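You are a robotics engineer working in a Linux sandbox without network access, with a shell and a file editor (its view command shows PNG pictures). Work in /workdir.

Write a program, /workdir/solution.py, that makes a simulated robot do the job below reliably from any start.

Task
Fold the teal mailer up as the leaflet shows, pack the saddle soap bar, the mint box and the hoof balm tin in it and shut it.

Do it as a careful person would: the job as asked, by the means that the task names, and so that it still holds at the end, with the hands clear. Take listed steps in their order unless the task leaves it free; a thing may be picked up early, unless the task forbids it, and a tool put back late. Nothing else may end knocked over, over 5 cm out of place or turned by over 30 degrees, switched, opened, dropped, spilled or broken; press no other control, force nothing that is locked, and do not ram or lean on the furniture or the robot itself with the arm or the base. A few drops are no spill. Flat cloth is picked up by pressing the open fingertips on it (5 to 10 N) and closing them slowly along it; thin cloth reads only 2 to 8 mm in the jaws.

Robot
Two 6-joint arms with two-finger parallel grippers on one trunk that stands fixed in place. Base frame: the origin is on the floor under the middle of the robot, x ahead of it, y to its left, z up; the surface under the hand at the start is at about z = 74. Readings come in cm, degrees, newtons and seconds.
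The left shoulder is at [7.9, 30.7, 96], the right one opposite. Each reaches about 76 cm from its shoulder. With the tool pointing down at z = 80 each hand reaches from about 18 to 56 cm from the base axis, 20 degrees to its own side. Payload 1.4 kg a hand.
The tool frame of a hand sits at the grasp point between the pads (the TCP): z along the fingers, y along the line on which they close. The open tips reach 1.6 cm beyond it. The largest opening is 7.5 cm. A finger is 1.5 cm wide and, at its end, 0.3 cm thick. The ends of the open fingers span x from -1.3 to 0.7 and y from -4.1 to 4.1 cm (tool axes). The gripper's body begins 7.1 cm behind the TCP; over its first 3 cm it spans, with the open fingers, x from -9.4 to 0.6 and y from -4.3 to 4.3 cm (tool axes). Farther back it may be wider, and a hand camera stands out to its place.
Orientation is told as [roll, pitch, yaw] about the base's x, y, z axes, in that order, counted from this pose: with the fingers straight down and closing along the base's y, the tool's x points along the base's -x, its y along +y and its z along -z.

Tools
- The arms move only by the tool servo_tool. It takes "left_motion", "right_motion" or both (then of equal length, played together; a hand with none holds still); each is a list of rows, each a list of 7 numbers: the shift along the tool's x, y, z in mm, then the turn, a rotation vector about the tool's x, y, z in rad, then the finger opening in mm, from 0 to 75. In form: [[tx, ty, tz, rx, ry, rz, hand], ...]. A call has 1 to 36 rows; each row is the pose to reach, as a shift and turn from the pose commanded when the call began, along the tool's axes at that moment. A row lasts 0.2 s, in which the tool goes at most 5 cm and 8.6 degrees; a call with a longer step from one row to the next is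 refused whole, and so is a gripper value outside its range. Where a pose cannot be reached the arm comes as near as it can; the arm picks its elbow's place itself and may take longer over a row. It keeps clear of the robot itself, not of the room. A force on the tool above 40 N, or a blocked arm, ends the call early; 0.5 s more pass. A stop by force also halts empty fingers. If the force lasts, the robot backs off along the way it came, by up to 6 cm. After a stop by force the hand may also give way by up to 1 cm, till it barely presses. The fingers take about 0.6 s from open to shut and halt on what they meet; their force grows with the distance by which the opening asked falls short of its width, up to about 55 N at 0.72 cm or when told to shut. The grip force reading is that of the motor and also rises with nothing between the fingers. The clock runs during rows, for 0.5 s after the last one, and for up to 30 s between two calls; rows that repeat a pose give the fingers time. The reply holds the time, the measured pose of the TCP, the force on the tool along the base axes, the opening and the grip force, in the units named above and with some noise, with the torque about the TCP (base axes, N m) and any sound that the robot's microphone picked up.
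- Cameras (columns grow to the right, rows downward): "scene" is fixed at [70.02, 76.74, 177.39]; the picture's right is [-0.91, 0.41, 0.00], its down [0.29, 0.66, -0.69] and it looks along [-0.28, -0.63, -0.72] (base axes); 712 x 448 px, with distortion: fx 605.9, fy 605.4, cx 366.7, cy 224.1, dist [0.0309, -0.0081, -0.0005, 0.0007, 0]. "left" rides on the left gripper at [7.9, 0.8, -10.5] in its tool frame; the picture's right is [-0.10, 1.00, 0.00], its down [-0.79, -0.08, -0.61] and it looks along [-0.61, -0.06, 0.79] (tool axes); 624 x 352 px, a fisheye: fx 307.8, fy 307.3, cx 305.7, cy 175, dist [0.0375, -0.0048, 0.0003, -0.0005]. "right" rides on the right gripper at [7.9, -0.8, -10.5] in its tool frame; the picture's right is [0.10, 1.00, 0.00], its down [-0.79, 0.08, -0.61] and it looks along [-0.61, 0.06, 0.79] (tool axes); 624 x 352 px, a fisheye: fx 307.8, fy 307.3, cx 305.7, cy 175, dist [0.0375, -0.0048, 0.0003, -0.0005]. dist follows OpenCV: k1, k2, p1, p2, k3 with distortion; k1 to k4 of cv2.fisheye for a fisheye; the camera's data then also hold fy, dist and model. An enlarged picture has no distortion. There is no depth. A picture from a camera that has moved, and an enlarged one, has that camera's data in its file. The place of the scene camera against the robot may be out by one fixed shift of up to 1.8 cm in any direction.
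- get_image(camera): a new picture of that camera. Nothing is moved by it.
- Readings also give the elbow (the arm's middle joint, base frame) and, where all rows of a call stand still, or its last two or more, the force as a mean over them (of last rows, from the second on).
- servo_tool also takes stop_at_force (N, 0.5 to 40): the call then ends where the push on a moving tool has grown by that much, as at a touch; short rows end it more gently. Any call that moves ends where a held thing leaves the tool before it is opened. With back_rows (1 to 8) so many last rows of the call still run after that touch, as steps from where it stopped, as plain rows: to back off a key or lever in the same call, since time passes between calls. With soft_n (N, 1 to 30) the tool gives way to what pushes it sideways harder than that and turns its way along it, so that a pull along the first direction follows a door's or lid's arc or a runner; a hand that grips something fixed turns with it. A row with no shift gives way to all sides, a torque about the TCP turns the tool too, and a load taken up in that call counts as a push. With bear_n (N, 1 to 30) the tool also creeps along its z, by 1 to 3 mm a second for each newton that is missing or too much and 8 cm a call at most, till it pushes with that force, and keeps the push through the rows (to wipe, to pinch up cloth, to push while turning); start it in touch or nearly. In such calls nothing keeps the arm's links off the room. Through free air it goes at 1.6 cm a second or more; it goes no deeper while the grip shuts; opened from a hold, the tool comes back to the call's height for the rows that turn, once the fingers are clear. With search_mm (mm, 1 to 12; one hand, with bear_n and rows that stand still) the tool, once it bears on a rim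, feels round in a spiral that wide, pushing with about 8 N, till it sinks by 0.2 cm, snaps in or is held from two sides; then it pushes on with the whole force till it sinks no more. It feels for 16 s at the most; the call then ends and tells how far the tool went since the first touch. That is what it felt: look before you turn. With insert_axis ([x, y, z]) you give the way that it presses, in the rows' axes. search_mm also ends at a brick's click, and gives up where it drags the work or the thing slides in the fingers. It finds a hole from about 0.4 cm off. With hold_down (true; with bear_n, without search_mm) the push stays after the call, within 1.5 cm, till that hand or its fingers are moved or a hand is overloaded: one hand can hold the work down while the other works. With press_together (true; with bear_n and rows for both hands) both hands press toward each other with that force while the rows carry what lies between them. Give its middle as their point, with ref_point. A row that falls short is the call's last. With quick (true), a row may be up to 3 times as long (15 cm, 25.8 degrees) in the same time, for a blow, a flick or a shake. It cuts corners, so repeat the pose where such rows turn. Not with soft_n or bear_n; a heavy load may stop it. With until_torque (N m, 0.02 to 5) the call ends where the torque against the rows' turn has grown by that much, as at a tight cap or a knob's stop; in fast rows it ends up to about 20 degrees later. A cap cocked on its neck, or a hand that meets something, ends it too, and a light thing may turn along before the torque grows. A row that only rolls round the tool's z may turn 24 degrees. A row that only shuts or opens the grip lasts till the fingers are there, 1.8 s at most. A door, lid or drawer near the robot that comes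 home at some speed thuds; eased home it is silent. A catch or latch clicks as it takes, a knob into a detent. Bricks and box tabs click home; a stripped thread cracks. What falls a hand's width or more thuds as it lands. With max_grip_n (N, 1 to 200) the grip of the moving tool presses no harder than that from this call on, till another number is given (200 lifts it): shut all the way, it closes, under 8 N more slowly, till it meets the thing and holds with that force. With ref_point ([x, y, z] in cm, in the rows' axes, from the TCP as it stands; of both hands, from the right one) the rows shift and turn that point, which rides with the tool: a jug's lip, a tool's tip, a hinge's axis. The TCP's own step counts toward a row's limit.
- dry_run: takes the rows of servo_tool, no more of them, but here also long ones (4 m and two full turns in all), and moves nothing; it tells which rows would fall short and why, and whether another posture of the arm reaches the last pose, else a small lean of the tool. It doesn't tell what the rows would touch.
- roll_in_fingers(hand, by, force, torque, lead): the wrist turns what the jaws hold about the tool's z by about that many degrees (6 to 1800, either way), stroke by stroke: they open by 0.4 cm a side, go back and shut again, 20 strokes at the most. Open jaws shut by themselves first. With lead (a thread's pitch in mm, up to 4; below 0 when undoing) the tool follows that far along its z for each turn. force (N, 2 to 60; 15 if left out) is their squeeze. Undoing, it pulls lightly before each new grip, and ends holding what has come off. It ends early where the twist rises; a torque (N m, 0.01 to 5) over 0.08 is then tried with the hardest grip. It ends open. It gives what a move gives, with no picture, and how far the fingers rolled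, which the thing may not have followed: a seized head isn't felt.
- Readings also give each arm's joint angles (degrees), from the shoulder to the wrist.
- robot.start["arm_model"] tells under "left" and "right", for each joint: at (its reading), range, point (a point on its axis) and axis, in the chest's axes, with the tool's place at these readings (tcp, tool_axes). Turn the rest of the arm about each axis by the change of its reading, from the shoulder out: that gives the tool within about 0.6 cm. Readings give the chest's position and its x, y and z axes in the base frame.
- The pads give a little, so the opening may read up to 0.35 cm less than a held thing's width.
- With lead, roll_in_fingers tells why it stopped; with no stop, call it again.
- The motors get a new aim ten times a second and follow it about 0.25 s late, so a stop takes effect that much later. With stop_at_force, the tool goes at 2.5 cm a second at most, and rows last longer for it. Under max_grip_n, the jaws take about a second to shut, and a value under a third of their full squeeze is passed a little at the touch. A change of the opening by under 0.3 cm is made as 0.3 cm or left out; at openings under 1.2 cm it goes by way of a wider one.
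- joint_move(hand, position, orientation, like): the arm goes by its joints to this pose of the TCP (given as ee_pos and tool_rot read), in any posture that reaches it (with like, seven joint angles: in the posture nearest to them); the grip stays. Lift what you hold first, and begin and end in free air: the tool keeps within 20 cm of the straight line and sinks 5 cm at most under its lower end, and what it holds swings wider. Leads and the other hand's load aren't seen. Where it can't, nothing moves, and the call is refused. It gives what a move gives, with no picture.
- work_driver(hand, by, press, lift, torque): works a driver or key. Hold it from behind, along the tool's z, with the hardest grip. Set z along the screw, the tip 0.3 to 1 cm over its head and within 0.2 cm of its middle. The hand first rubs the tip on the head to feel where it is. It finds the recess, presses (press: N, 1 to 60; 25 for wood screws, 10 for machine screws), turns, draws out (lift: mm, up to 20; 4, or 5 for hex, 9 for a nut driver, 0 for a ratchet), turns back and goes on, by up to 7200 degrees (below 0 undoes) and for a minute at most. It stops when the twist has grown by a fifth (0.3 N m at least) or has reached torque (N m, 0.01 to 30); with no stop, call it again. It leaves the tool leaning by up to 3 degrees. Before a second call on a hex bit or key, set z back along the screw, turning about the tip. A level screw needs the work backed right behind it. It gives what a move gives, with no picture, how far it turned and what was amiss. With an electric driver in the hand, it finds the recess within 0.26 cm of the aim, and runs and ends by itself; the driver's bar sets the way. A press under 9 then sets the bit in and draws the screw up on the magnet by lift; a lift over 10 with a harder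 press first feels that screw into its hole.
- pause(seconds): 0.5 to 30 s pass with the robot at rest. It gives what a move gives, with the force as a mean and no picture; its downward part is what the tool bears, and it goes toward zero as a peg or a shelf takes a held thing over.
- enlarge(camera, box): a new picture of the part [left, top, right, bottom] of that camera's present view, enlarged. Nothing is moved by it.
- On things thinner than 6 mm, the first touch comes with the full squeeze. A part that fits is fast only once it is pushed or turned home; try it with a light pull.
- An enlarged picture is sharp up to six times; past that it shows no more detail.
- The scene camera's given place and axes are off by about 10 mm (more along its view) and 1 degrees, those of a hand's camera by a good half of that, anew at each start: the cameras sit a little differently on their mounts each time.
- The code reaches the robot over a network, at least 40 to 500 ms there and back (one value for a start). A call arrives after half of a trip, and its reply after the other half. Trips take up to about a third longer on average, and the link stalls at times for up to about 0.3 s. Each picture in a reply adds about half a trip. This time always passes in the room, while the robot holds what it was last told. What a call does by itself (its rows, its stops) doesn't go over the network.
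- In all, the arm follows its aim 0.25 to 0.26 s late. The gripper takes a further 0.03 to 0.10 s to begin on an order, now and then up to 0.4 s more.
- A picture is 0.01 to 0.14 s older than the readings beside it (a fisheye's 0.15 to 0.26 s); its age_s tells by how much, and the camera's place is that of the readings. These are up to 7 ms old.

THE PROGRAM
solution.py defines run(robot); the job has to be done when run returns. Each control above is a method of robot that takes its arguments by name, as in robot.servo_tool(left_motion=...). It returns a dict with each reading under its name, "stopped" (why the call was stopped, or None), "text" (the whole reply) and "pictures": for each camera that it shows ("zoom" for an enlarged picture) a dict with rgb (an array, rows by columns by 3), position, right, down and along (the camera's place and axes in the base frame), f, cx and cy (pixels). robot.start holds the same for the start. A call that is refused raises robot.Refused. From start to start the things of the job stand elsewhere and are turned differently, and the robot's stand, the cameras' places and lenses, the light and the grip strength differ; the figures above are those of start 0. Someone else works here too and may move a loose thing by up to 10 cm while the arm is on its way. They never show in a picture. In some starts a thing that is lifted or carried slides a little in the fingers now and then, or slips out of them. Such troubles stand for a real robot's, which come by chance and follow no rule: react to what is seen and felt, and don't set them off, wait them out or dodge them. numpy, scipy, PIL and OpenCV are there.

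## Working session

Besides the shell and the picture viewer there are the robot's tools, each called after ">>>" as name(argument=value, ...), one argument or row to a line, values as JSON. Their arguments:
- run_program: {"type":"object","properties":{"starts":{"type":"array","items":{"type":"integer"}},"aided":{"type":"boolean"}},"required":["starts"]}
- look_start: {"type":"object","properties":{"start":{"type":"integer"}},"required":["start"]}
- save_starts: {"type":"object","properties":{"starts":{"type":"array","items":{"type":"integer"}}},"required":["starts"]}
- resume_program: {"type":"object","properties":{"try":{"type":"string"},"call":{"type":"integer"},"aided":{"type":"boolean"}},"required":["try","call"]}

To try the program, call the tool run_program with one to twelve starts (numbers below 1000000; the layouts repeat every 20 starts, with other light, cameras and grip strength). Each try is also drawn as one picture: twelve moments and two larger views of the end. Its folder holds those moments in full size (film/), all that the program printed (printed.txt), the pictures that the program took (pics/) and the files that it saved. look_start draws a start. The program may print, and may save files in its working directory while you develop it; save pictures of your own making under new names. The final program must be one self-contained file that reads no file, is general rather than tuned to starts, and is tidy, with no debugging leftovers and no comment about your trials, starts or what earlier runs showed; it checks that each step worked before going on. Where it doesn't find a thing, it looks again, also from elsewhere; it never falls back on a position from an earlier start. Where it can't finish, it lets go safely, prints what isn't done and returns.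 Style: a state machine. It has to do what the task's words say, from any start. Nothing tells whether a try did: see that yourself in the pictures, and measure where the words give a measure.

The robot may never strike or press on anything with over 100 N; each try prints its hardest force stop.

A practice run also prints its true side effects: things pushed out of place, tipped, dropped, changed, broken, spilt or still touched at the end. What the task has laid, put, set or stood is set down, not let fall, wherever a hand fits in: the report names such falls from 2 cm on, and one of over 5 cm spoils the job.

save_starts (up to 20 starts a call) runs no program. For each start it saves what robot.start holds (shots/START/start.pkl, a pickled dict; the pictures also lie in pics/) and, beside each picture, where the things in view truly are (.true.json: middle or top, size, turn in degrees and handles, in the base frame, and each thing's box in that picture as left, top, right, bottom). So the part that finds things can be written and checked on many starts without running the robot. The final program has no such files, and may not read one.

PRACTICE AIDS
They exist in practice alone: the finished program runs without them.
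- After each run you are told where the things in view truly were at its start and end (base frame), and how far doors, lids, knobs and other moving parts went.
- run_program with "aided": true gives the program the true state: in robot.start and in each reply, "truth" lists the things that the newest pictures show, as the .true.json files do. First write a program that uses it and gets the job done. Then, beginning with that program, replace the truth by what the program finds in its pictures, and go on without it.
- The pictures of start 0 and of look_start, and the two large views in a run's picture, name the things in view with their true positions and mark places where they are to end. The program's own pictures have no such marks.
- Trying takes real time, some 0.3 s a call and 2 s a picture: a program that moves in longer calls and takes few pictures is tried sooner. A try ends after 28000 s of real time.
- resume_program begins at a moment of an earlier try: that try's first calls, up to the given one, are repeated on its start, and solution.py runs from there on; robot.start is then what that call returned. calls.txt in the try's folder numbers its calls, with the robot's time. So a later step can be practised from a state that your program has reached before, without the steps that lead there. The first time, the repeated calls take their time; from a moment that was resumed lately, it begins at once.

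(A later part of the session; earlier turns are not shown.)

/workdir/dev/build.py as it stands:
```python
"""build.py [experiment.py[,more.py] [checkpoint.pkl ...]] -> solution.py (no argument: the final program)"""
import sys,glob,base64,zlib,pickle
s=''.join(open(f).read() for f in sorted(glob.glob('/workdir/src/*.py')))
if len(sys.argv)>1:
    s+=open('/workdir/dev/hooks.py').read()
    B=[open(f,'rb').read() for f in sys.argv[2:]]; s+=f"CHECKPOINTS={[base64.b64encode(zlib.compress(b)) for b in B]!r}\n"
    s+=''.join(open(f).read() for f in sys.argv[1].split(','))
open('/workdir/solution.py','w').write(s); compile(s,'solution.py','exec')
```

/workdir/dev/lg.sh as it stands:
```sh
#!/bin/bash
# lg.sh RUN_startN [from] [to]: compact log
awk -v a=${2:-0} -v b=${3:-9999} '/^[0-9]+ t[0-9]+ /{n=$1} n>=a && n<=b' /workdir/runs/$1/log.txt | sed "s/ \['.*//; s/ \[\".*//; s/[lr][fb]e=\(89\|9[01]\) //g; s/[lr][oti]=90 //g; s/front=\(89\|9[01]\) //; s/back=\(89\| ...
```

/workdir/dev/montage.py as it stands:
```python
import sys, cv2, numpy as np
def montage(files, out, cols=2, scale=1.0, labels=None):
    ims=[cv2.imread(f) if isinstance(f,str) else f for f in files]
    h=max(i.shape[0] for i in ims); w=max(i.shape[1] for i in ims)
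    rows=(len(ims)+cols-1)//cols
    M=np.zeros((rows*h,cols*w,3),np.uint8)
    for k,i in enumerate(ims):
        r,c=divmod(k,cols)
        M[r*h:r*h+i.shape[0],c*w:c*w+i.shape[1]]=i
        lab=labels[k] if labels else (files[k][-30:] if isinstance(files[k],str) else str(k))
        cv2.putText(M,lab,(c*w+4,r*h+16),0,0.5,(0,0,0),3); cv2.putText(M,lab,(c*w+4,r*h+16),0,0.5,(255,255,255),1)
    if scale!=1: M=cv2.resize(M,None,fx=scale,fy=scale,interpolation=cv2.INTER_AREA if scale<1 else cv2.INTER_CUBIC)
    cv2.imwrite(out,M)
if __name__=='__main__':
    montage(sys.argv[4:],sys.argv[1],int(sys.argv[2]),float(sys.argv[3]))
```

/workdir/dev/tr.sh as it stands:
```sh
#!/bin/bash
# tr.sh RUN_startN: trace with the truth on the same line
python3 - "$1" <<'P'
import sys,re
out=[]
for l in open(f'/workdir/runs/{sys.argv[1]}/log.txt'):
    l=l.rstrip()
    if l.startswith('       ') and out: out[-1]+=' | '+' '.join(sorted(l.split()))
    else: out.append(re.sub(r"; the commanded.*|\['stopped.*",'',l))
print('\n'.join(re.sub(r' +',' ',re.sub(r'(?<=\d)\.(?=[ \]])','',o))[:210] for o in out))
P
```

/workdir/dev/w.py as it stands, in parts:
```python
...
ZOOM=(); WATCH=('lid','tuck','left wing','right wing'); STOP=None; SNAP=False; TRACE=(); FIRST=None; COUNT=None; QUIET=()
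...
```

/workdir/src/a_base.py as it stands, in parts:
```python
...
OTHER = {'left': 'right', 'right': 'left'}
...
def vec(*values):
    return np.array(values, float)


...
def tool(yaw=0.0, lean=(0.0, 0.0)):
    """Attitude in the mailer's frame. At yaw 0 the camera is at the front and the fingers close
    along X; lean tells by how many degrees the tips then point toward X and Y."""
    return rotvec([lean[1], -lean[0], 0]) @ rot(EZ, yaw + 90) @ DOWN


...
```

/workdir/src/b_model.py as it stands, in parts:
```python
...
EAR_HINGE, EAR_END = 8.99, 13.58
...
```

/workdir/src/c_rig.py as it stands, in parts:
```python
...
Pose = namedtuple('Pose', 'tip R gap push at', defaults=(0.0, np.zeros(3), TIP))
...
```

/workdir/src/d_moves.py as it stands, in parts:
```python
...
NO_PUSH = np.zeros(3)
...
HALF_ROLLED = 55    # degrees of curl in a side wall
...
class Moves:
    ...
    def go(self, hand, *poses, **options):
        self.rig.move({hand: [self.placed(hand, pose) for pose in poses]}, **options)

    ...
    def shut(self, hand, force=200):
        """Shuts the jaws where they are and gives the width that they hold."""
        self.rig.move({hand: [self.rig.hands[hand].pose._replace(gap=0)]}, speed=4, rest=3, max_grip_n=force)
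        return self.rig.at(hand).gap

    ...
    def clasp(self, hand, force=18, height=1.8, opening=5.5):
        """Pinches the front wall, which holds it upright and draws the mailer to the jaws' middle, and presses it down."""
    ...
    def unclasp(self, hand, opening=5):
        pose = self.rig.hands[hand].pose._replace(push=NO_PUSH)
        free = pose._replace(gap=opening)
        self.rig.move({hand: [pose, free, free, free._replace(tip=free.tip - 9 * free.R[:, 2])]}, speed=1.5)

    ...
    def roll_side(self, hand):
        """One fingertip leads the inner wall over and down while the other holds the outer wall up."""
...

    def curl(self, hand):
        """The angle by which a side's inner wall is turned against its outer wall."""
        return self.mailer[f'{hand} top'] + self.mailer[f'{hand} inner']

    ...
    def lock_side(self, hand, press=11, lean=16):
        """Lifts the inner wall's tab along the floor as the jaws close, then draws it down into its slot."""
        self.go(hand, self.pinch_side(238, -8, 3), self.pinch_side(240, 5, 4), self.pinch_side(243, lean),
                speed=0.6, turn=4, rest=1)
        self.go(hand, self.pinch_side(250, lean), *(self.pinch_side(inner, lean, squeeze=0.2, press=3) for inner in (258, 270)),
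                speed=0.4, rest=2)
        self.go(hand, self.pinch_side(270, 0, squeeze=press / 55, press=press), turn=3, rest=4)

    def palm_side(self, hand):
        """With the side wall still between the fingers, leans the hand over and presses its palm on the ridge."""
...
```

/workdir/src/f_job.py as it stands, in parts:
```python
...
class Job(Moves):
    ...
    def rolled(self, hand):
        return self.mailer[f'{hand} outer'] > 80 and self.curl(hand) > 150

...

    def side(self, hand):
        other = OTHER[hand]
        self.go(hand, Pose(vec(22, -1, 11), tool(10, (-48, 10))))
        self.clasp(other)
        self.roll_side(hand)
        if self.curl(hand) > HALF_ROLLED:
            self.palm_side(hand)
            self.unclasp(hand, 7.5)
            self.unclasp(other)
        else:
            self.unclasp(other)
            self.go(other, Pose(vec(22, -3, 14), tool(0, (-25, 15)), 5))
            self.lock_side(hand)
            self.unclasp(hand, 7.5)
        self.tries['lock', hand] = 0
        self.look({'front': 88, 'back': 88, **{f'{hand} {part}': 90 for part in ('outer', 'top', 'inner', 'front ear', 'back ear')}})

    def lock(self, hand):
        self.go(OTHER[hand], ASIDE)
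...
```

```bash
cd /workdir && cp solution.py final_137.py && cp -r src src_137
ls runs/137_start113/pics | grep png | tr '\n' ' '; awk '{printf "%s:%s%s ", $1,$2,substr($4,1,1)}' runs/137_start113/calls.txt | tr ' ' '\n' | sed -n 130,320p | tr '\n' ' '
```

```text
000_left.png 000_right.png 000_scene.png 003_left.png 004_right.png 007_left.png 008_right.png 011_left.png 012_right.png 015_left.png 016_right.png 019_left.png 020_right.png 027_left.png 029_left.png 041_left.png 052_left.png 053_right.png 057_left.png 060_left.png 062_left.png 065_left.png 067_left.png 070_left.png 072_left.png 075_left.png 077_left.png 081_right.png 083_right.png 086_right.png 088_right.png 091_right.png 093_right.png 096_right.png 098_right.png 100_right.png 105_left.png 106_right.png 142_left.png 143_right.png 162_left.png 163_right.png 178_left.png 179_right.png 200_left.png 201_right.png 216_left.png 217_right.png 238_left.png 239_right.png 253_left.png 255_right.png 281_left.png 282_right.png 284_left.png 285_right.png 306_left.png 307_right.png 309_left.png 310_right.png 331_left.png 332_right.png 334_left.png 335_right.png 344_left.png 346_right.png 348_left.png 349_right.png 369_left.png 370_right.png 372_left.png 373_right.png 130:374.3s 131:378.2s 132:381.4s 133:383.7s 134:390.4s 135:392.1s 136:400.2p 137:404.8s 138:408.6s 139:412.9s 140:413.5g 141:414.4g 142:425.5s 143:428.2s 144:432.1s 145:434.4s 146:437.1s 147:439.2s 148:441.5s 149:446.7s 150:451.3p 151:454.9s 152:457.2s 153:459.4s 154:466.0s 155:470.5p 156:474.9s 157:477.8s 158:482.7s 159:486.8s 160:487.4g 161:488.2g 162:499.1s 163:501.9s 164:505.7s 165:507.8s 166:510.6s 167:513.2s 168:515.7s 169:519.5s 170:522.2s 171:525.2s 172:530.1s 173:534.2s 174:534.6g 175:535.4g 176:546.5s 177:549.1s 178:554.4s 179:556.4s 180:559.2s 181:561.2s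 182:563.5s 183:568.8s 184:573.4p 185:577.0s 186:579.2s 187:581.5s 188:588.0s 189:592.5p 190:596.7s 191:599.7s 192:604.5s 193:608.6s 194:609.1g 195:610.0g 196:620.9s 197:623.7s 198:627.6s 199:629.6s 200:632.5s 201:635.3s 202:637.7s 203:641.7s 204:644.3s 205:647.4s 206:652.2s 207:656.3s 208:656.9g 209:657.6g 210:669.2s 211:672.3s 212:676.3s 213:678.4s 214:681.3s 215:683.6s 216:685.5s 217:689.0s 218:691.2s 219:694.2s 220:700.2s 221:702.0s 222:705.0s 223:706.7s 224:710.7s 225:715.1s 226:720.0s 227:724.6s 228:728.0s 229:730.6s 230:733.8s 231:738.5s 232:742.5s 233:743.0g 234:743.7g 235:749.8s 236:750.4g 237:751.2g 238:770.2s 239:773.4s 240:777.4s 241:779.4s 242:782.2s 243:784.4s 244:787.0s 245:790.0s 246:791.9s 247:794.8s 248:798.5s 249:801.5s 250:803.9s 251:806.5s 252:809.1s 253:814.7s 254:819.6s 255:825.8s 256:826.3g 257:827.1g 258:833.1s 259:833.7g 260:834.5g 261:853.8s 262:856.5s 263:860.2s 264:862.3s 265:865.1s 266:867.6s 267:869.9s 268:873.1s 269:875.0s 270:877.7s 271:881.3s 272:884.1s 273:886.7s 274:889.3s 275:892.0s 276:897.8s 277:902.6s 278:909.1s 279:909.6g 280:910.3g 281:916.4s 282:916.9g 283:917.6g 284:935.4s 285:938.0s 286:941.5s 287:943.6s 288:945.0s 289:947.4s 290:950.9s 291:956.7s 292:957.2g 293:958.1g 294:964.1s 295:964.5g 296:965.3g 297:985.0s 298:988.0s 299:992.1s 300:994.1s 301:997.1s 302:999.4s 303:1002.1s 304:1005.4s 305:1007.2s 306:1010.0s 307:1013.7s 308:1016.5s 309:1018.9s 310:1021.5s 311:1024.2s 312:1030.0s 313:1034.8s 314:1041.1s 315:1041.7g 316:1042.4g 317:1048.4s 318:1048.9g 319:1049.7g 
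```

View /workdir/runs/137_start113/film.png

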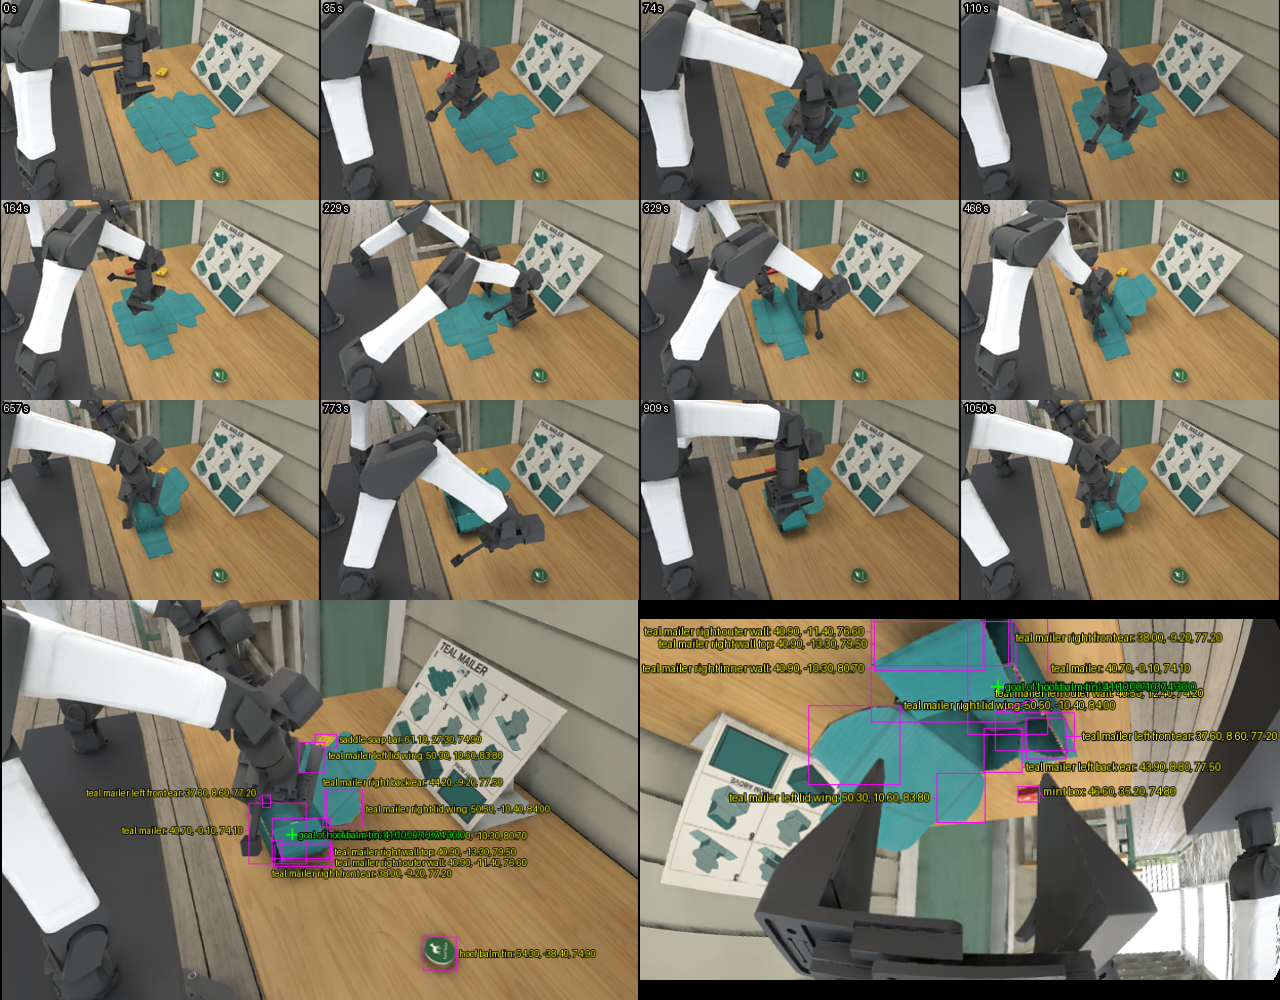

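```bash
cd /workdir && for s in 80 83; do echo == $s; dev/lg.sh 132_start$s 170 | grep -v " find " | cut -c1-170; done
```

```text
== 80
178 t469 front_wall
 saw a0.92 M(37.9,3.7,-89) front=88 back=85 lid=-37 lfe=-19 lbe=-24 lw=9 lt=3 rfe=-19 rbe=-25 | [ 0.28 0.07 -0.34] 
191 t517 ears right
 saw a0.83 M(37.9,3.8,-89) front=88 back=75 lid=-39 lfe=-20 lbe=-23 lw=10 lo=-3 lt=5 rfe=98 rbe=98 | [0.22 0.08 0.12] 
211 t585 ears left
 saw a0.84 M(38.5,3.2,-90) back=64 lid=-40 lfe=102 lbe=81 lw=8 lt=3 rfe=101 rbe=99 ri=3 | [ 0.19 -0. 0.31] rfe+5
231 t652 back_upright
 saw a0.84 M(38.6,3.2,-90) back=86 lid=-40 lfe=102 lbe=82 lw=8 rfe=101 rbe=98 | [ 0.19 0.06 -0.59] 
245 t697 side left
 ! 265 stopped in row 7 (left hand): the held thing left the tool
 saw a0.81 M(38.4,2.9,-89) front=88 back=81 lid=-41 lfe=82 lbe=76 lw=9 lo=53 lt=21 rfe=99 rbe=99 | [0.12 0.08 0.34] lfe-8 lt-21 li+23
274 t783 side left
 saw a0.82 M(38.7,2.8,-89) back=81 lid=-43 lfe=80 lbe=77 lw=9 lo=53 lt=61 li=50 rfe=98 rbe=98 | [0.16 0.01 0.29] lfe-9 lt+18 li-19
297 t859 side left
 saw a0.81 M(38.9,2.7,-90) back=80 lid=-43 lfe=86 lbe=77 lw=9 lo=53 lt=20 li=94 rfe=99 rbe=98 | [0.19 0.04 0.12] lt-22 li+23
320 t936 side left
 saw a0.81 M(39.1,2.7,-90) back=80 lid=-43 lfe=88 lbe=81 lw=9 lo=53 lt=26 li=88 rfe=99 rbe=99 | [ 0.14 -0.02 0.08] lt-15 li+16
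Not done: side left and what follows it.
end 343 t1010
== 83
172 t459 ears right
 saw a0.81 M(38.5,-3.9,-92) back=67 lid=-43 lfe=100 lbe=100 rfe=98 rbe=80 rw=8 ri=4 | [ 0.15 0.1 -0.01] 
192 t528 back_upright
 saw a0.80 M(39.0,-4.0,-92) lid=-43 lfe=100 lbe=100 rfe=98 rbe=81 rw=8 ri=4 | [0.14 0.03 0.76] 
206 t571 shift
 saw a0.83 M(36.8,-4.1,-90) front=88 back=88 lid=-43 lfe=99 lbe=101 rfe=98 rbe=81 rw=8 ri=5 | [0.12 0.06 0.89] 
216 t598 side right
 saw a0.79 M(36.7,-3.9,-92) front=88 back=82 lid=-45 lfe=99 lbe=100 rfe=87 rbe=79 rw=8 ro=52 rt=79 ri=26 | [0.24 0.03 0.66] rt+41 ri-42
244 t683 side right
 saw a0.79 M(37.1,-3.8,-91) back=82 lid=-46 lfe=100 lbe=101 li=3 rfe=92 rbe=79 rw=8 ro=53 rt=35 ri=76 | [ 0.2 -0.01 0.96] rt-6 ri+7
267 t758 side right
 saw a0.78 M(37.5,-3.8,-91) back=82 lid=-47 lfe=99 lbe=101 li=3 rfe=82 rbe=75 rw=8 ro=53 rt=20 ri=92 | [0.2 0.04 0.1 ] rfe-8 rt-21 ri+24
290 t832 side right
 saw a0.78 M(38.0,-3.7,-91) back=82 lid=-47 lfe=100 lbe=101 rfe=92 rbe=75 rw=8 ro=52 rt=49 ri=61 | [ 0.19 -0. 0.73]
Not done: side right and what follows it.
end 313 t909
```

```bash
cd /workdir && python3 - <<'E'
p='src/d_moves.py'; s=open(p).read()
s=s.replace('''    def curl(self, hand):
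''','''    def prop_back_wall(self, hand):
        """Takes the back ear lightly from above and bears down on it, which holds the back wall upright."""
        def pose(gap, away=0.0, push=NO_PUSH):
            R = tool(0, (0, 27))
            return Pose(vec(EAR_HINGE - 0.3, 2.5, 2.8) - away * R[:, 2], R, gap, push)

        self.go(hand, pose(3, 9))
        self.go(hand, pose(3), speed=1.2, rest=1)
        self.shut(hand, 20)
        self.go(hand, pose(0, push=vec(0, -1, -9)), speed=0.8, rest=3)

    def curl(self, hand):
''')
open(p,'w').write(s)
p='src/f_job.py'; s=open(p).read()
old=s[s.index("    def side(self, hand):"):s.index("        self.tries['lock', hand] = 0")]
new='''    def side(self, hand):
        """Till one side is locked, the back wall may lean out, and its ear then keeps the side wall from going home."""
        other = OTHER[hand]
        self.go(hand, Pose(vec(22, -1, 11), tool(10, (-48, 10))))
        self.clasp(other)
        self.roll_side(hand)
        self.unclasp(other)
        if self.rolled(other):
            self.go(other, Pose(vec(22, -3, 14), tool(0, (-25, 15)), 5))
        else:
            self.prop_back_wall(other)
        if self.curl(hand) > HALF_ROLLED:
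            self.palm_side(hand)
        else:
            self.lock_side(hand)
        self.unclasp(hand, 7.5)
        self.unclasp(other, 3)
'''
s=s.replace(old,new); open(p,'w').write(s)
E
cat > dev/o.py <<'E'
TRACE=('roll_side','prop_back_wall','lock_side','palm_side','side'); QUIET=('clasp','pinch','tilt'); SNAP='z'; ZOOM=((0,1,5),13); WATCH=('back','right outer','right top','right inner','right back ear','left back ear','left outer','left top','left inner')
def FIRST(self):
    self.side(self.lead)
    raise SystemExit
E
python3 dev/build.py dev/w.py,dev/o.py runs/132_start83/ck_216.pkl runs/132_start83/ck_244.pkl runs/132_start80/ck_245.pkl runs/132_start80/ck_274.pkl
```

```text
(no output)
```

>>> resume_program(
  try="132_start83",
  call=216,
  aided=true,
)

```text
start 83: the program ran to its end; ended at 669 s after 44 calls; force stops 0; side effects: prize box left back ear is still touched; prize box right side is still touched; prize box right inner is still touched; picture: runs/138_start83/film.png
truly, at the start (base frame, cm): teal mailer middle [25.2, 0.0, 74.1], turned -106.0 degrees; saddle soap bar middle [54.7, 31.5, 74.9], turned -75.0 degrees; teal mailer inside top [25.6, -0.2, 74.3], turned -106.0 degrees; mint box middle [48.2, 19.9, 74.8], turned 176.0 degrees; hoof balm tin middle [27.1, -41.9, 74.9], turned -137.0 degrees; teal mailer right lid wing middle [38.0, -14.7, 74.1], turned to 0.0 degrees (shut 90.0, open 0.0); teal mailer right back ear middle [29.9, -13.1, 74.1], turned to 0.0 degrees (shut 90.0, open 0.0); teal mailer lid middle [41.0, -4.6, 74.1], turned to -0.0 degrees (shut 90.0, open 0.0); teal mailer back wall middle [33.2, -2.4, 74.1], turned to -0.0 degrees (shut 90.0, open 0.0); teal mailer right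 outer wall middle [21.7, -12.0, 74.1], turned to -0.0 degrees (shut 90.0, open 0.0); teal mailer right wall top middle [20.7, -15.4, 74.1], turned to -0.0 degrees (shut 90.0, open 0.0); teal mailer tuck flap middle [48.4, -6.8, 74.1], turned to -0.0 degrees (shut 90.0, open 0.0); teal mailer right inner wall middle [19.8, -18.7, 74.1], turned to -0.0 degrees (shut 90.0, open 0.0); teal mailer right front ear middle [14.2, -8.6, 74.1], turned to -0.0 degrees (shut 90.0, open 0.0); teal mailer left lid wing middle [43.9, 5.5, 74.1], turned to 0.0 degrees (shut 90.0, open 0.0); teal mailer left back ear middle [36.2, 8.5, 74.1], turned to 0.0 degrees (shut 90.0, open 0.0)
truly, at the end (base frame, cm): teal mailer middle [38.3, -4.5, 74.2], turned -90.0 degrees; saddle soap bar middle [54.7, 31.5, 74.9], turned -75.0 degrees; teal mailer inside top [38.7, -4.5, 74.3], turned -90.0 degrees; mint box middle [51.0, 19.9, 74.8], turned 166.0 degrees; hoof balm tin middle [27.1, -41.9, 74.9], turned -137.0 degrees; teal mailer right inner wall middle [38.3, -11.6, 78.2], turned to 81.9 degrees (shut 90.0, open 0.0); teal mailer left back ear middle [41.8, 4.5, 77.5], turned to 89.2 degrees (shut 90.0, open 0.0); teal mailer right wall top middle [38.3, -13.6, 80.7], turned to 64.8 degrees (shut 90.0, open 0.0); teal mailer right outer wall middle [38.3, -13.9, 77.4], turned to 89.3 degrees (shut 90.0, open 0.0); teal mailer right front ear middle [35.3, -13.4, 77.2], turned to 92.4 degrees (shut 90.0, open 0.0); teal mailer right back ear middle [41.7, -13.6, 77.5], turned to 89.3 degrees (shut 90.0, open 0.0); teal mailer left front ear middle [35.5, 4.2, 77.2], turned to 98.2 degrees (shut 90.0, open 0.0); teal mailer left outer wall middle [38.4, 8.0, 74.2], turned to 0.7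 degrees (shut 90.0, open 0.0); teal mailer left wall top middle [38.5, 11.5, 74.2], turned to 0.4 degrees (shut 90.0, open 0.0); teal mailer front wall middle [33.1, -4.5, 77.3], turned to 89.3 degrees (shut 90.0, open 0.0); teal mailer back wall middle [44.0, -4.6, 77.3], turned to 80.9 degrees (shut 90.0, open 0.0)
truly, parts that move: teal mailer right lid wing turns from 90 (shut) to 0 (open) degrees: 0 at the start, 0 to 25.9 on the way, 8.1 at the end; teal mailer right back ear turns from 90 (shut) to 0 (open) degrees: 0 at the start, -65.2 to 136.8 on the way, 89.3 at the end; teal mailer lid turns from 90 (shut) to 0 (open) degrees: -0 at the start, -83.6 to 2.8 on the way, -42 at the end; teal mailer back wall turns from 90 (shut) to 0 (open) degrees: -0 at the start, -0.2 to 157.2 on the way, 80.9 at the end; teal mailer right outer wall turns from 90 (shut) to 0 (open) degrees: -0 at the start, -0 to 90.5 on the way, 89.3 at the end; teal mailer right wall top turns from 90 (shut) to 0 (open) degrees: -0 at the start, -0 to 67.4 on the way, 64.8 at the end; teal mailer tuck flap turns from 90 (shut) to 0 (open) degrees: -0 at the start, -0 to -0 on the way, 0 at the end; teal mailer right inner wall turns from 90 (shut) to 0 (open) degrees: -0 at the start, -0 to 84.5 on the way, 81.9 at the end
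```

```bash
cd /workdir; dev/tr.sh 138_start83; tail -5 runs/138_start83/printed.txt; ls runs/138_start83/pics | grep zoom.png | tr '\n' ' '
```

```text
 217 side r tip=[22.1 -1 10.7] e=[ 0.1 -0 -0.3] dR=[-0 -1 0] g=0.00 | M(37.6,-4.1,74.1,-91) lbe=98 lo=0 lt=0 rbe=78 ri=-0 ro=0 rt=0
 219 clasp l tip=[ 8.4 -5.4 9.5] e=[-0.1 -0 -0.1] dR=[-0 0 -0] g=5.42 | M(37.6,-4.1,74.1,-91) back=87 lbe=98 li=0 lo=0 lt=0 ri=-0 ro=0 rt=0
 221 clasp l tip=[ 3.9 -5.2 1.9] e=[-0.1 0.2 0.1] dR=[ 0 -0 1] g=2.02 | M(37.6,-4.1,74.1,-91) back=87 lbe=98 li=0 lo=0 lt=0 ri=-0 ro=0 rt=0
 223 shut l tip=[ 3.8 -5.3 1.9] e=[-0.2 0.2 0.1] dR=[0 0 1] g=0.20 | M(37.9,-4.1,74.2,-90) back=86 lbe=98 li=0 lo=0 lt=0 ri=-0 ro=0 rt=0
 225 clasp l tip=[ 4 -5.7 1.5] e=[ 0 -0.3 -0.3] dR=[-1 1 0] g=0.20 | M(37.9,-4.1,74.2,-90) back=86 lbe=98 li=0 lo=0 lt=0 ri=-0 ro=0 rt=0
 227 raise_side r tip=[22.3 -0.1 7.6] e=[-0.1 -0.1 -0.3] dR=[-0 -0 -0] g=7.46 | M(37.9,-4.1,74.2,-90) back=86 lbe=98 lo=0 lt=0 rbe=78 ri=-0 ro=0 rt=0
 229 raise_side r tip=[22.4 0.1 4 ] e=[-0 0.1 0 ] dR=[-1 0 -0] g=7.46 | M(37.9,-4.1,74.2,-90) back=86 lbe=98 lo=0 lt=0 rbe=78 ri=-0 ro=0 rt=0
 231 tilt l tip=[ 4.1 -5.4 2.3] e=[-0.1 -0 0.1] dR=[ 0 0 -0] g=0.20 | M(37.8,-4.0,75.0,-91) back=86 lbe=98 lo=5 lt=0 rbe=78 ri=-0 ro=0 rt=0
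 233 raise_side r tip=[17.4 -0 4 ] e=[-0 -0 -0] dR=[ 0 0 -0] g=7.46 | M(37.8,-4.0,75.0,-91) back=86 lbe=98 lo=5 lt=0 rbe=78 ri=-0 ro=0 rt=0
 235 raise_side l tip=[ 3.9 -5.4 1.6] e=[-0.1 -0 -0.2] dR=[0 0 0] g=0.20 | M(38.1,-4.2,74.2,-91) back=86 lbe=98 lo=1 lt=0 rbe=78 ri=2 ro=6 rt=3
 237 raise_side r tip=[ 7.6 0 13.4] e=[-0.1 0 0.3] dR=[ 0 0 -0] g=7.46 | M(38.1,-4.2,74.1,-91) back=82 lbe=98 lo=1 rbe=90 ri=5 ro=90 rt=6
 239 raise_side r tip=[ 6.9 0 12.7] e=[ 0.2 0 -0.1] dR=[-0 0 -1] g=7.44 | M(38.1,-4.2,74.1,-91) back=82 lbe=98 lo=1 rbe=91 ri=11 ro=90 rt=17
 241 raise_side r tip=[22.1 0.3 10.3] e=[ 0.3 0.3 -0.3] dR=[ 0 -1 -0] g=7.46 | M(38.1,-4.2,74.2,-91) back=82 lbe=98 li=0 lo=1 lt=0 ri=1 ro=47 rt=4
 243 roll_side r tip=[21.9 -0.3 5.8] e=[-0.1 -0.3 0.1] dR=[-0 1 -0] g=3.38 | M(38.1,-4.2,74.2,-91) back=82 lbe=98 lo=1 lt=0 rbe=78 ri=1 ro=47 rt=4
 245 roll_side r tip=[ 9.3 -0.2 7.9] e=[-0.3 -0.2 0.2] dR=[-0 1 0] g=3.38 | M(38.1,-4.2,74.1,-91) back=79 lbe=98 lo=1 rbe=91 ri=8 ro=90 rt=13
 247 roll_side r tip=[8.6 0.2 4.7] e=[0.2 0.2 0.3] dR=[ 0 -0 -1] g=2.18 | M(38.1,-4.2,74.1,-91) back=80 lbe=98 lo=1 rbe=90 ri=84 ro=90 rt=64
 249 unclasp l tip=[ 8.3 -5.2 9.6] e=[-0.2 0.2 -0 ] dR=[ 1 -0 -0] g=5.00 | M(38.1,-4.2,74.1,-91) back=80 lbe=98 lo=1 rbe=89 ri=84 ro=88 rt=67
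 251 prop_back_wall l tip=[ 8.8 -1.6 10.9] e=[ 0.1 -0 0 ] dR=[0 0 1] g=2.92 | M(38.1,-4.2,74.1,-91) back=80 lbe=98 lo=1 rbe=89 ri=84 ro=88 rt=67
 253 prop_back_wall l tip=[8.5 2.5 2.9] e=[-0.1 0 0.1] dR=[-0 -0 -0] g=2.92 | M(38.1,-4.2,74.1,-91) back=80 lbe=98 lo=1 lt=0 rbe=89 ri=84 ro=88 rt=67
 255 shut l tip=[8.6 2.7 2.9] e=[-0.1 0.2 0.1] dR=[ 0 -0 -0] g=0.24 | M(38.2,-4.4,74.2,-91) back=81 lbe=90 lo=1 lt=0 rbe=89 ri=84 ro=89 rt=67
 257 prop_back_wall l tip=[8.4 2.6 2.7] e=[-0.3 0.1 -0.1] dR=[-0 -0 -1] g=0.24 | M(38.2,-4.4,74.1,-91) back=81 lbe=90 lo=1 lt=0 rbe=89 ri=84 ro=89 rt=67
 ! 259 None ['right hand out of reach, approached as far as the arm can: row 9 (row 9: the arm would meet the other arm; short by 0.1 cm and 4.0 degrees)']
 259 lock_side r tip=[8.2 0.5 3.4] e=[0 0 0] dR=[0 0 0] g=3.76 | M(38.3,-4.5,74.2,-91) back=81 lbe=89 lo=1 lt=0 rbe=89 ri=82 ro=89 rt=65
, lean),
 ~~~~~~~^^^^^^^^^^^^^^^^^^^^^^^^^^^^^^^^^^^^^^^^^^^^^^^^^^^^^^^^^^^^^^^^^^^^^^^^^^^^^^^^^^^^^^^^^^^ | rest=1) speed=0.6, turn=4, | ^^^^^^^^^^^^^^^^^^^^^^^^^^
 File "solution.py", line 882, in go
 self.rig.move({hand: [self.placed(hand, pose) for pose in poses]}, **options)
 ~~~~~~~~~~~~~^^^^^^^^^^^^^^^^^^^^^^^^^^^^^^^^^^^^^^^^^^^^^^^^^^^^^^^^^^^^^^^^
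 File "solution.py", line 2291, in move
 try: _move(rig,paths,**o) | ~~~~~^^^^^^^^^^^^^^^
 File "solution.py", line 783, in move
 self.play({hand: poses + poses[-1:] * rest for hand, poses in steps.items()}, **options)
 ~~~~~~~~~^^^^^^^^^^^^^^^^^^^^^^^^^^^^^^^^^^^^^^^^^^^^^^^^^^^^^^^^^^^^^^^^^^^^^^^^^^^^^^^
 File "solution.py", line 791, in play
 aims = self.send(aims, options)
 File "solution.py", line 819, in send
 raise Setback(trouble)
<run_path>.Setback: an arm fell short

262_zoom.png 264_zoom.png 266_zoom.png 268_zoom.png 270_zoom.png 273_zoom.png 275_zoom.png 277_zoom.png 279_zoom.png 281_zoom.png 283_zoom.png 285_zoom.png 287_zoom.png 289_zoom.png 291_zoom.png 293_zoom.png 296_zoom.png 298_zoom.png 300_zoom.png 302_zoom.png 304_zoom.png 306_zoom.png 
```

```bash
cd /workdir && grep -l "lock_side" runs/*/log.txt | tail -8; for r in $(grep -l "lock_side" runs/*/log.txt | tail -5 | head -4); do d=$(basename $(dirname $r)); echo == $d; dev/tr.sh $d | grep -E "roll_side|lock_side|palm_side|click| saw " | cut -c1-200| tail -14; done
```

```text
runs/097_start14/log.txt
runs/119_start44/log.txt
runs/123_start59/log.txt
runs/124_start61/log.txt
runs/125_start61/log.txt
runs/138_start83/log.txt
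== 119_start44
 saw a0.81 M(40.2,-0.9,-92) front=88 back=89 lid=-46 lfe=91 lbe=90 lo=91 lt=90 li=90 rfe=75 rbe=86 rw=9 ro=53 rt=75 ri=39 | [ 0.03 -0.22 0.48] rfe-15 rt+21 ri-23
 296 roll_side r tip=[8.7 0.2 5.6] e=[0.3 0.2 0.1] dR=[ 1 -0 0] g=2.60 | M(39.9,-0.2,74.2,-90) ri=62 ro=83 rt=57
 298 roll_side r tip=[ 8.8 -0.2 3.9] e=[ 0.4 -0.2 -0.5] dR=[-0 -2 1] g=2.28 | M(39.9,-0.2,74.2,-90) ri=89 ro=88 rt=72
 302 lock_side r tip=[8.3 0 2.9] e=[-0.1 0 -0 ] dR=[ 0 0 -0] g=4.00 | M(40.1,-0.3,74.1,-89) ri=82 ro=88 rt=74
 305 lock_side r tip=[9.2 0.1 2.2] e=[-0.4 0.1 0 ] dR=[0 1 0] g=1.84 | M(40.4,-0.2,74.1,-90) ri=101 ro=90 rt=80
 307 lock_side r tip=[ 8.7 -0.1 1.9] e=[-0.3 -0.1 0.1] dR=[-0 1 1] g=0.88 | M(40.4,-0.1,74.4,-91) ri=101 ro=90 rt=80
 saw a0.75 M(41.2,-0.6,-92) front=89 back=90 lid=-47 lfe=91 lbe=90 lo=91 lt=90 li=90 rfe=90 rbe=90 rw=8 ro=90 rt=90 ri=90 | [ 0.06 -0.1 0.25] rt+10 ri-10
== 123_start59
 245 roll_side l tip=[20 0.2 7.3] e=[-0 0.2 1.6] dR=[ 1 -3 -0] g=3.39 | M(39.7,0.5,74.1,-90) back=88 front=90 lfe=99 li=2 lo=41 lt=1
 247 roll_side l tip=[ 9.3 -0.6 7.7] e=[-0.3 -0.6 -0 ] dR=[-1 -1 -1] g=3.36 | M(39.8,0.3,74.1,-91) front=90 lbe=92 lfe=99 li=20 lo=86 lt=14
 249 roll_side l tip=[ 8.2 -0.3 4.6] e=[-0.2 -0.3 0.2] dR=[-1 -1 -1] g=2.27 | M(39.8,0.3,74.1,-91) front=90 lbe=93 lfe=95 li=40 lo=90 lt=98
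 255 lock_side l tip=[7.7 0.7 3.5] e=[-0.7 0.7 0.6] dR=[ 2 -2 0] g=4.06 | M(40.4,0.2,74.1,-93) back=88 front=90 lbe=91 lfe=91 li=48 lo=89 lt=98
 258 lock_side l tip=[8.4 0.7 3.1] e=[-1.2 0.7 0.9] dR=[ 2 -3 -0] g=1.96 | M(40.6,-0.1,74.1,-92) back=89 front=90 lbe=90 lfe=89 li=104 lo=90 lt=71
 ! 260 None ['heard: click']
 260 lock_side l tip=[8.4 0.6 2.6] e=[-0.6 0.6 0.8] dR=[ 2 -1 -1] g=0.90 | M(40.7,-0.1,74.4,-92) back=89 front=90 lbe=90 lfe=90 li=100 lo=90 lt=80
 saw a0.83 M(41.2,0.3,-91) front=89 back=90 lid=-44 lfe=90 lbe=90 lo=90 lt=90 li=90 rfe=90 rbe=90 rw=6 ro=90 rt=90 ri=90 | [ 0.05 0.01 -0.29] lt+10 li-9 rt+10 ri-9
== 124_start61
 263 roll_side r tip=[20 -0 5.7] e=[-0.1 -0 -0 ] dR=[0 0 0] g=3.43 | M(40.9,-1.0,74.2,-94) back=66 front=90 rbe=86 rfe=100 ri=1 ro=48 rt=1
 266 roll_side r tip=[ 9.5 -0.3 7.7] e=[-0.2 -0.3 -0 ] dR=[-0 0 0] g=3.43 | M(40.9,-1.0,74.1,-94) back=66 front=90 rbe=91 rfe=100 ri=8 ro=91 rt=10
 269 roll_side r tip=[8.4 0.2 4.8] e=[0 0.2 0.4] dR=[ 0 -0 0] g=2.08 | M(41.0,-1.0,74.1,-94) back=66 front=90 rbe=93 rfe=99 ri=78 ro=90 rt=69
 278 lock_side r tip=[8.1 0.4 3.3] e=[-0.3 0.4 0.4] dR=[ 1 1 -0] g=4.00 | M(41.0,-0.9,74.1,-94) back=66 front=89 rbe=90 rfe=92 ri=87 ro=89 rt=68
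 282 lock_side r tip=[8.9 0.4 2.9] e=[-0.7 0.4 0.8] dR=[1 1 0] g=1.89 | M(41.0,-0.8,74.1,-93) back=66 front=89 rbe=90 rfe=90 ri=114 ro=90 rt=63
 285 lock_side r tip=[8.7 0.3 2.5] e=[-0.3 0.3 0.7] dR=[1 0 1] g=0.86 | M(41.0,-0.8,74.3,-93) back=66 front=89 rbe=90 rfe=90 ri=120 ro=90 rt=59
 saw a0.70 M(38.6,-0.3,-98) front=88 back=70 lid=-46 lfe=98 lbe=99 li=4 rfe=90 rbe=87 rw=8 ro=53 rt=48 ri=62 | [0.1 0.02 0.5 ] rbe+6 rt+8 ri-8
== 125_start61
 saw a0.68 M(39.7,-0.7,-94) front=88 back=70 lid=-45 lfe=97 lbe=98 rfe=90 rbe=94 rw=9 ro=94 rt=90 ri=106 | [ 0.07 -0.09 0.25] rbe+11 ro+42 rt+50 ri+36
 saw a0.72 M(39.1,-3.3,-94) front=88 back=72 lid=-45 lfe=96 lbe=98 rfe=90 rbe=23 rw=9 ro=95 rt=90 ri=106 | [ 0.07 -0.14 0.53] rbe-69 ro+43 rt+51 ri+37
 saw a0.74 M(38.7,-0.1,-91) front=88 back=82 lid=-45 lfe=97 lbe=99 rfe=90 rbe=17 rw=9 ro=48 rt=86 ri=114 | [ 0.09 -0.08 0.11] rbe-74 rt+46 ri+45
 286 roll_side r tip=[8.2 0.4 5.7] e=[-0.2 0.4 0.4] dR=[1 1 0] g=2.40 | M(39.8,-0.4,74.1,-90) back=81 front=90 rbe=91 rfe=91 ri=78 ro=88 rt=47
 289 roll_side r tip=[ 8.7 -0.3 3.9] e=[ 0.3 -0.3 -0.6] dR=[-1 -1 0] g=2.40 | M(39.8,-0.4,74.2,-90) back=81 front=90 rbe=89 rfe=91 ri=102 ro=89 rt=58
 298 lock_side r tip=[8.2 0.2 3.1] e=[-0.2 0.2 0.1] dR=[ 1 1 -0] g=4.05 | M(39.9,-0.6,74.1,-90) back=81 front=89 rbe=89 rfe=91 ri=100 ro=88 rt=54
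 301 lock_side r tip=[9.2 0.1 2.2] e=[-0.4 0.1 0.1] dR=[0 1 0] g=1.84 | M(39.9,-0.4,74.1,-89) back=81 front=89 rbe=90 rfe=90 ri=118 ro=90 rt=62
 304 lock_side r tip=[8.7 0 1.9] e=[-0.3 0 0 ] dR=[0 0 1] g=0.89 | M(39.9,-0.4,74.2,-90) back=81 front=89 rbe=90 rfe=90 ri=119 ro=90 rt=61
 saw a0.75 M(38.9,0.1,-90) front=88 back=82 lid=-46 lfe=98 lbe=98 rfe=95 rbe=85 rw=9 ro=53 rt=31 ri=85 | [ 0.05 -0.03 0.16] rt-9 ri+14
```

```bash
cd /workdir && python3 dev/montage.py /tmp/m.png 2 1 runs/138_start83/pics/{291,296,302,306}_zoom.png
```

```text
(no output)
```

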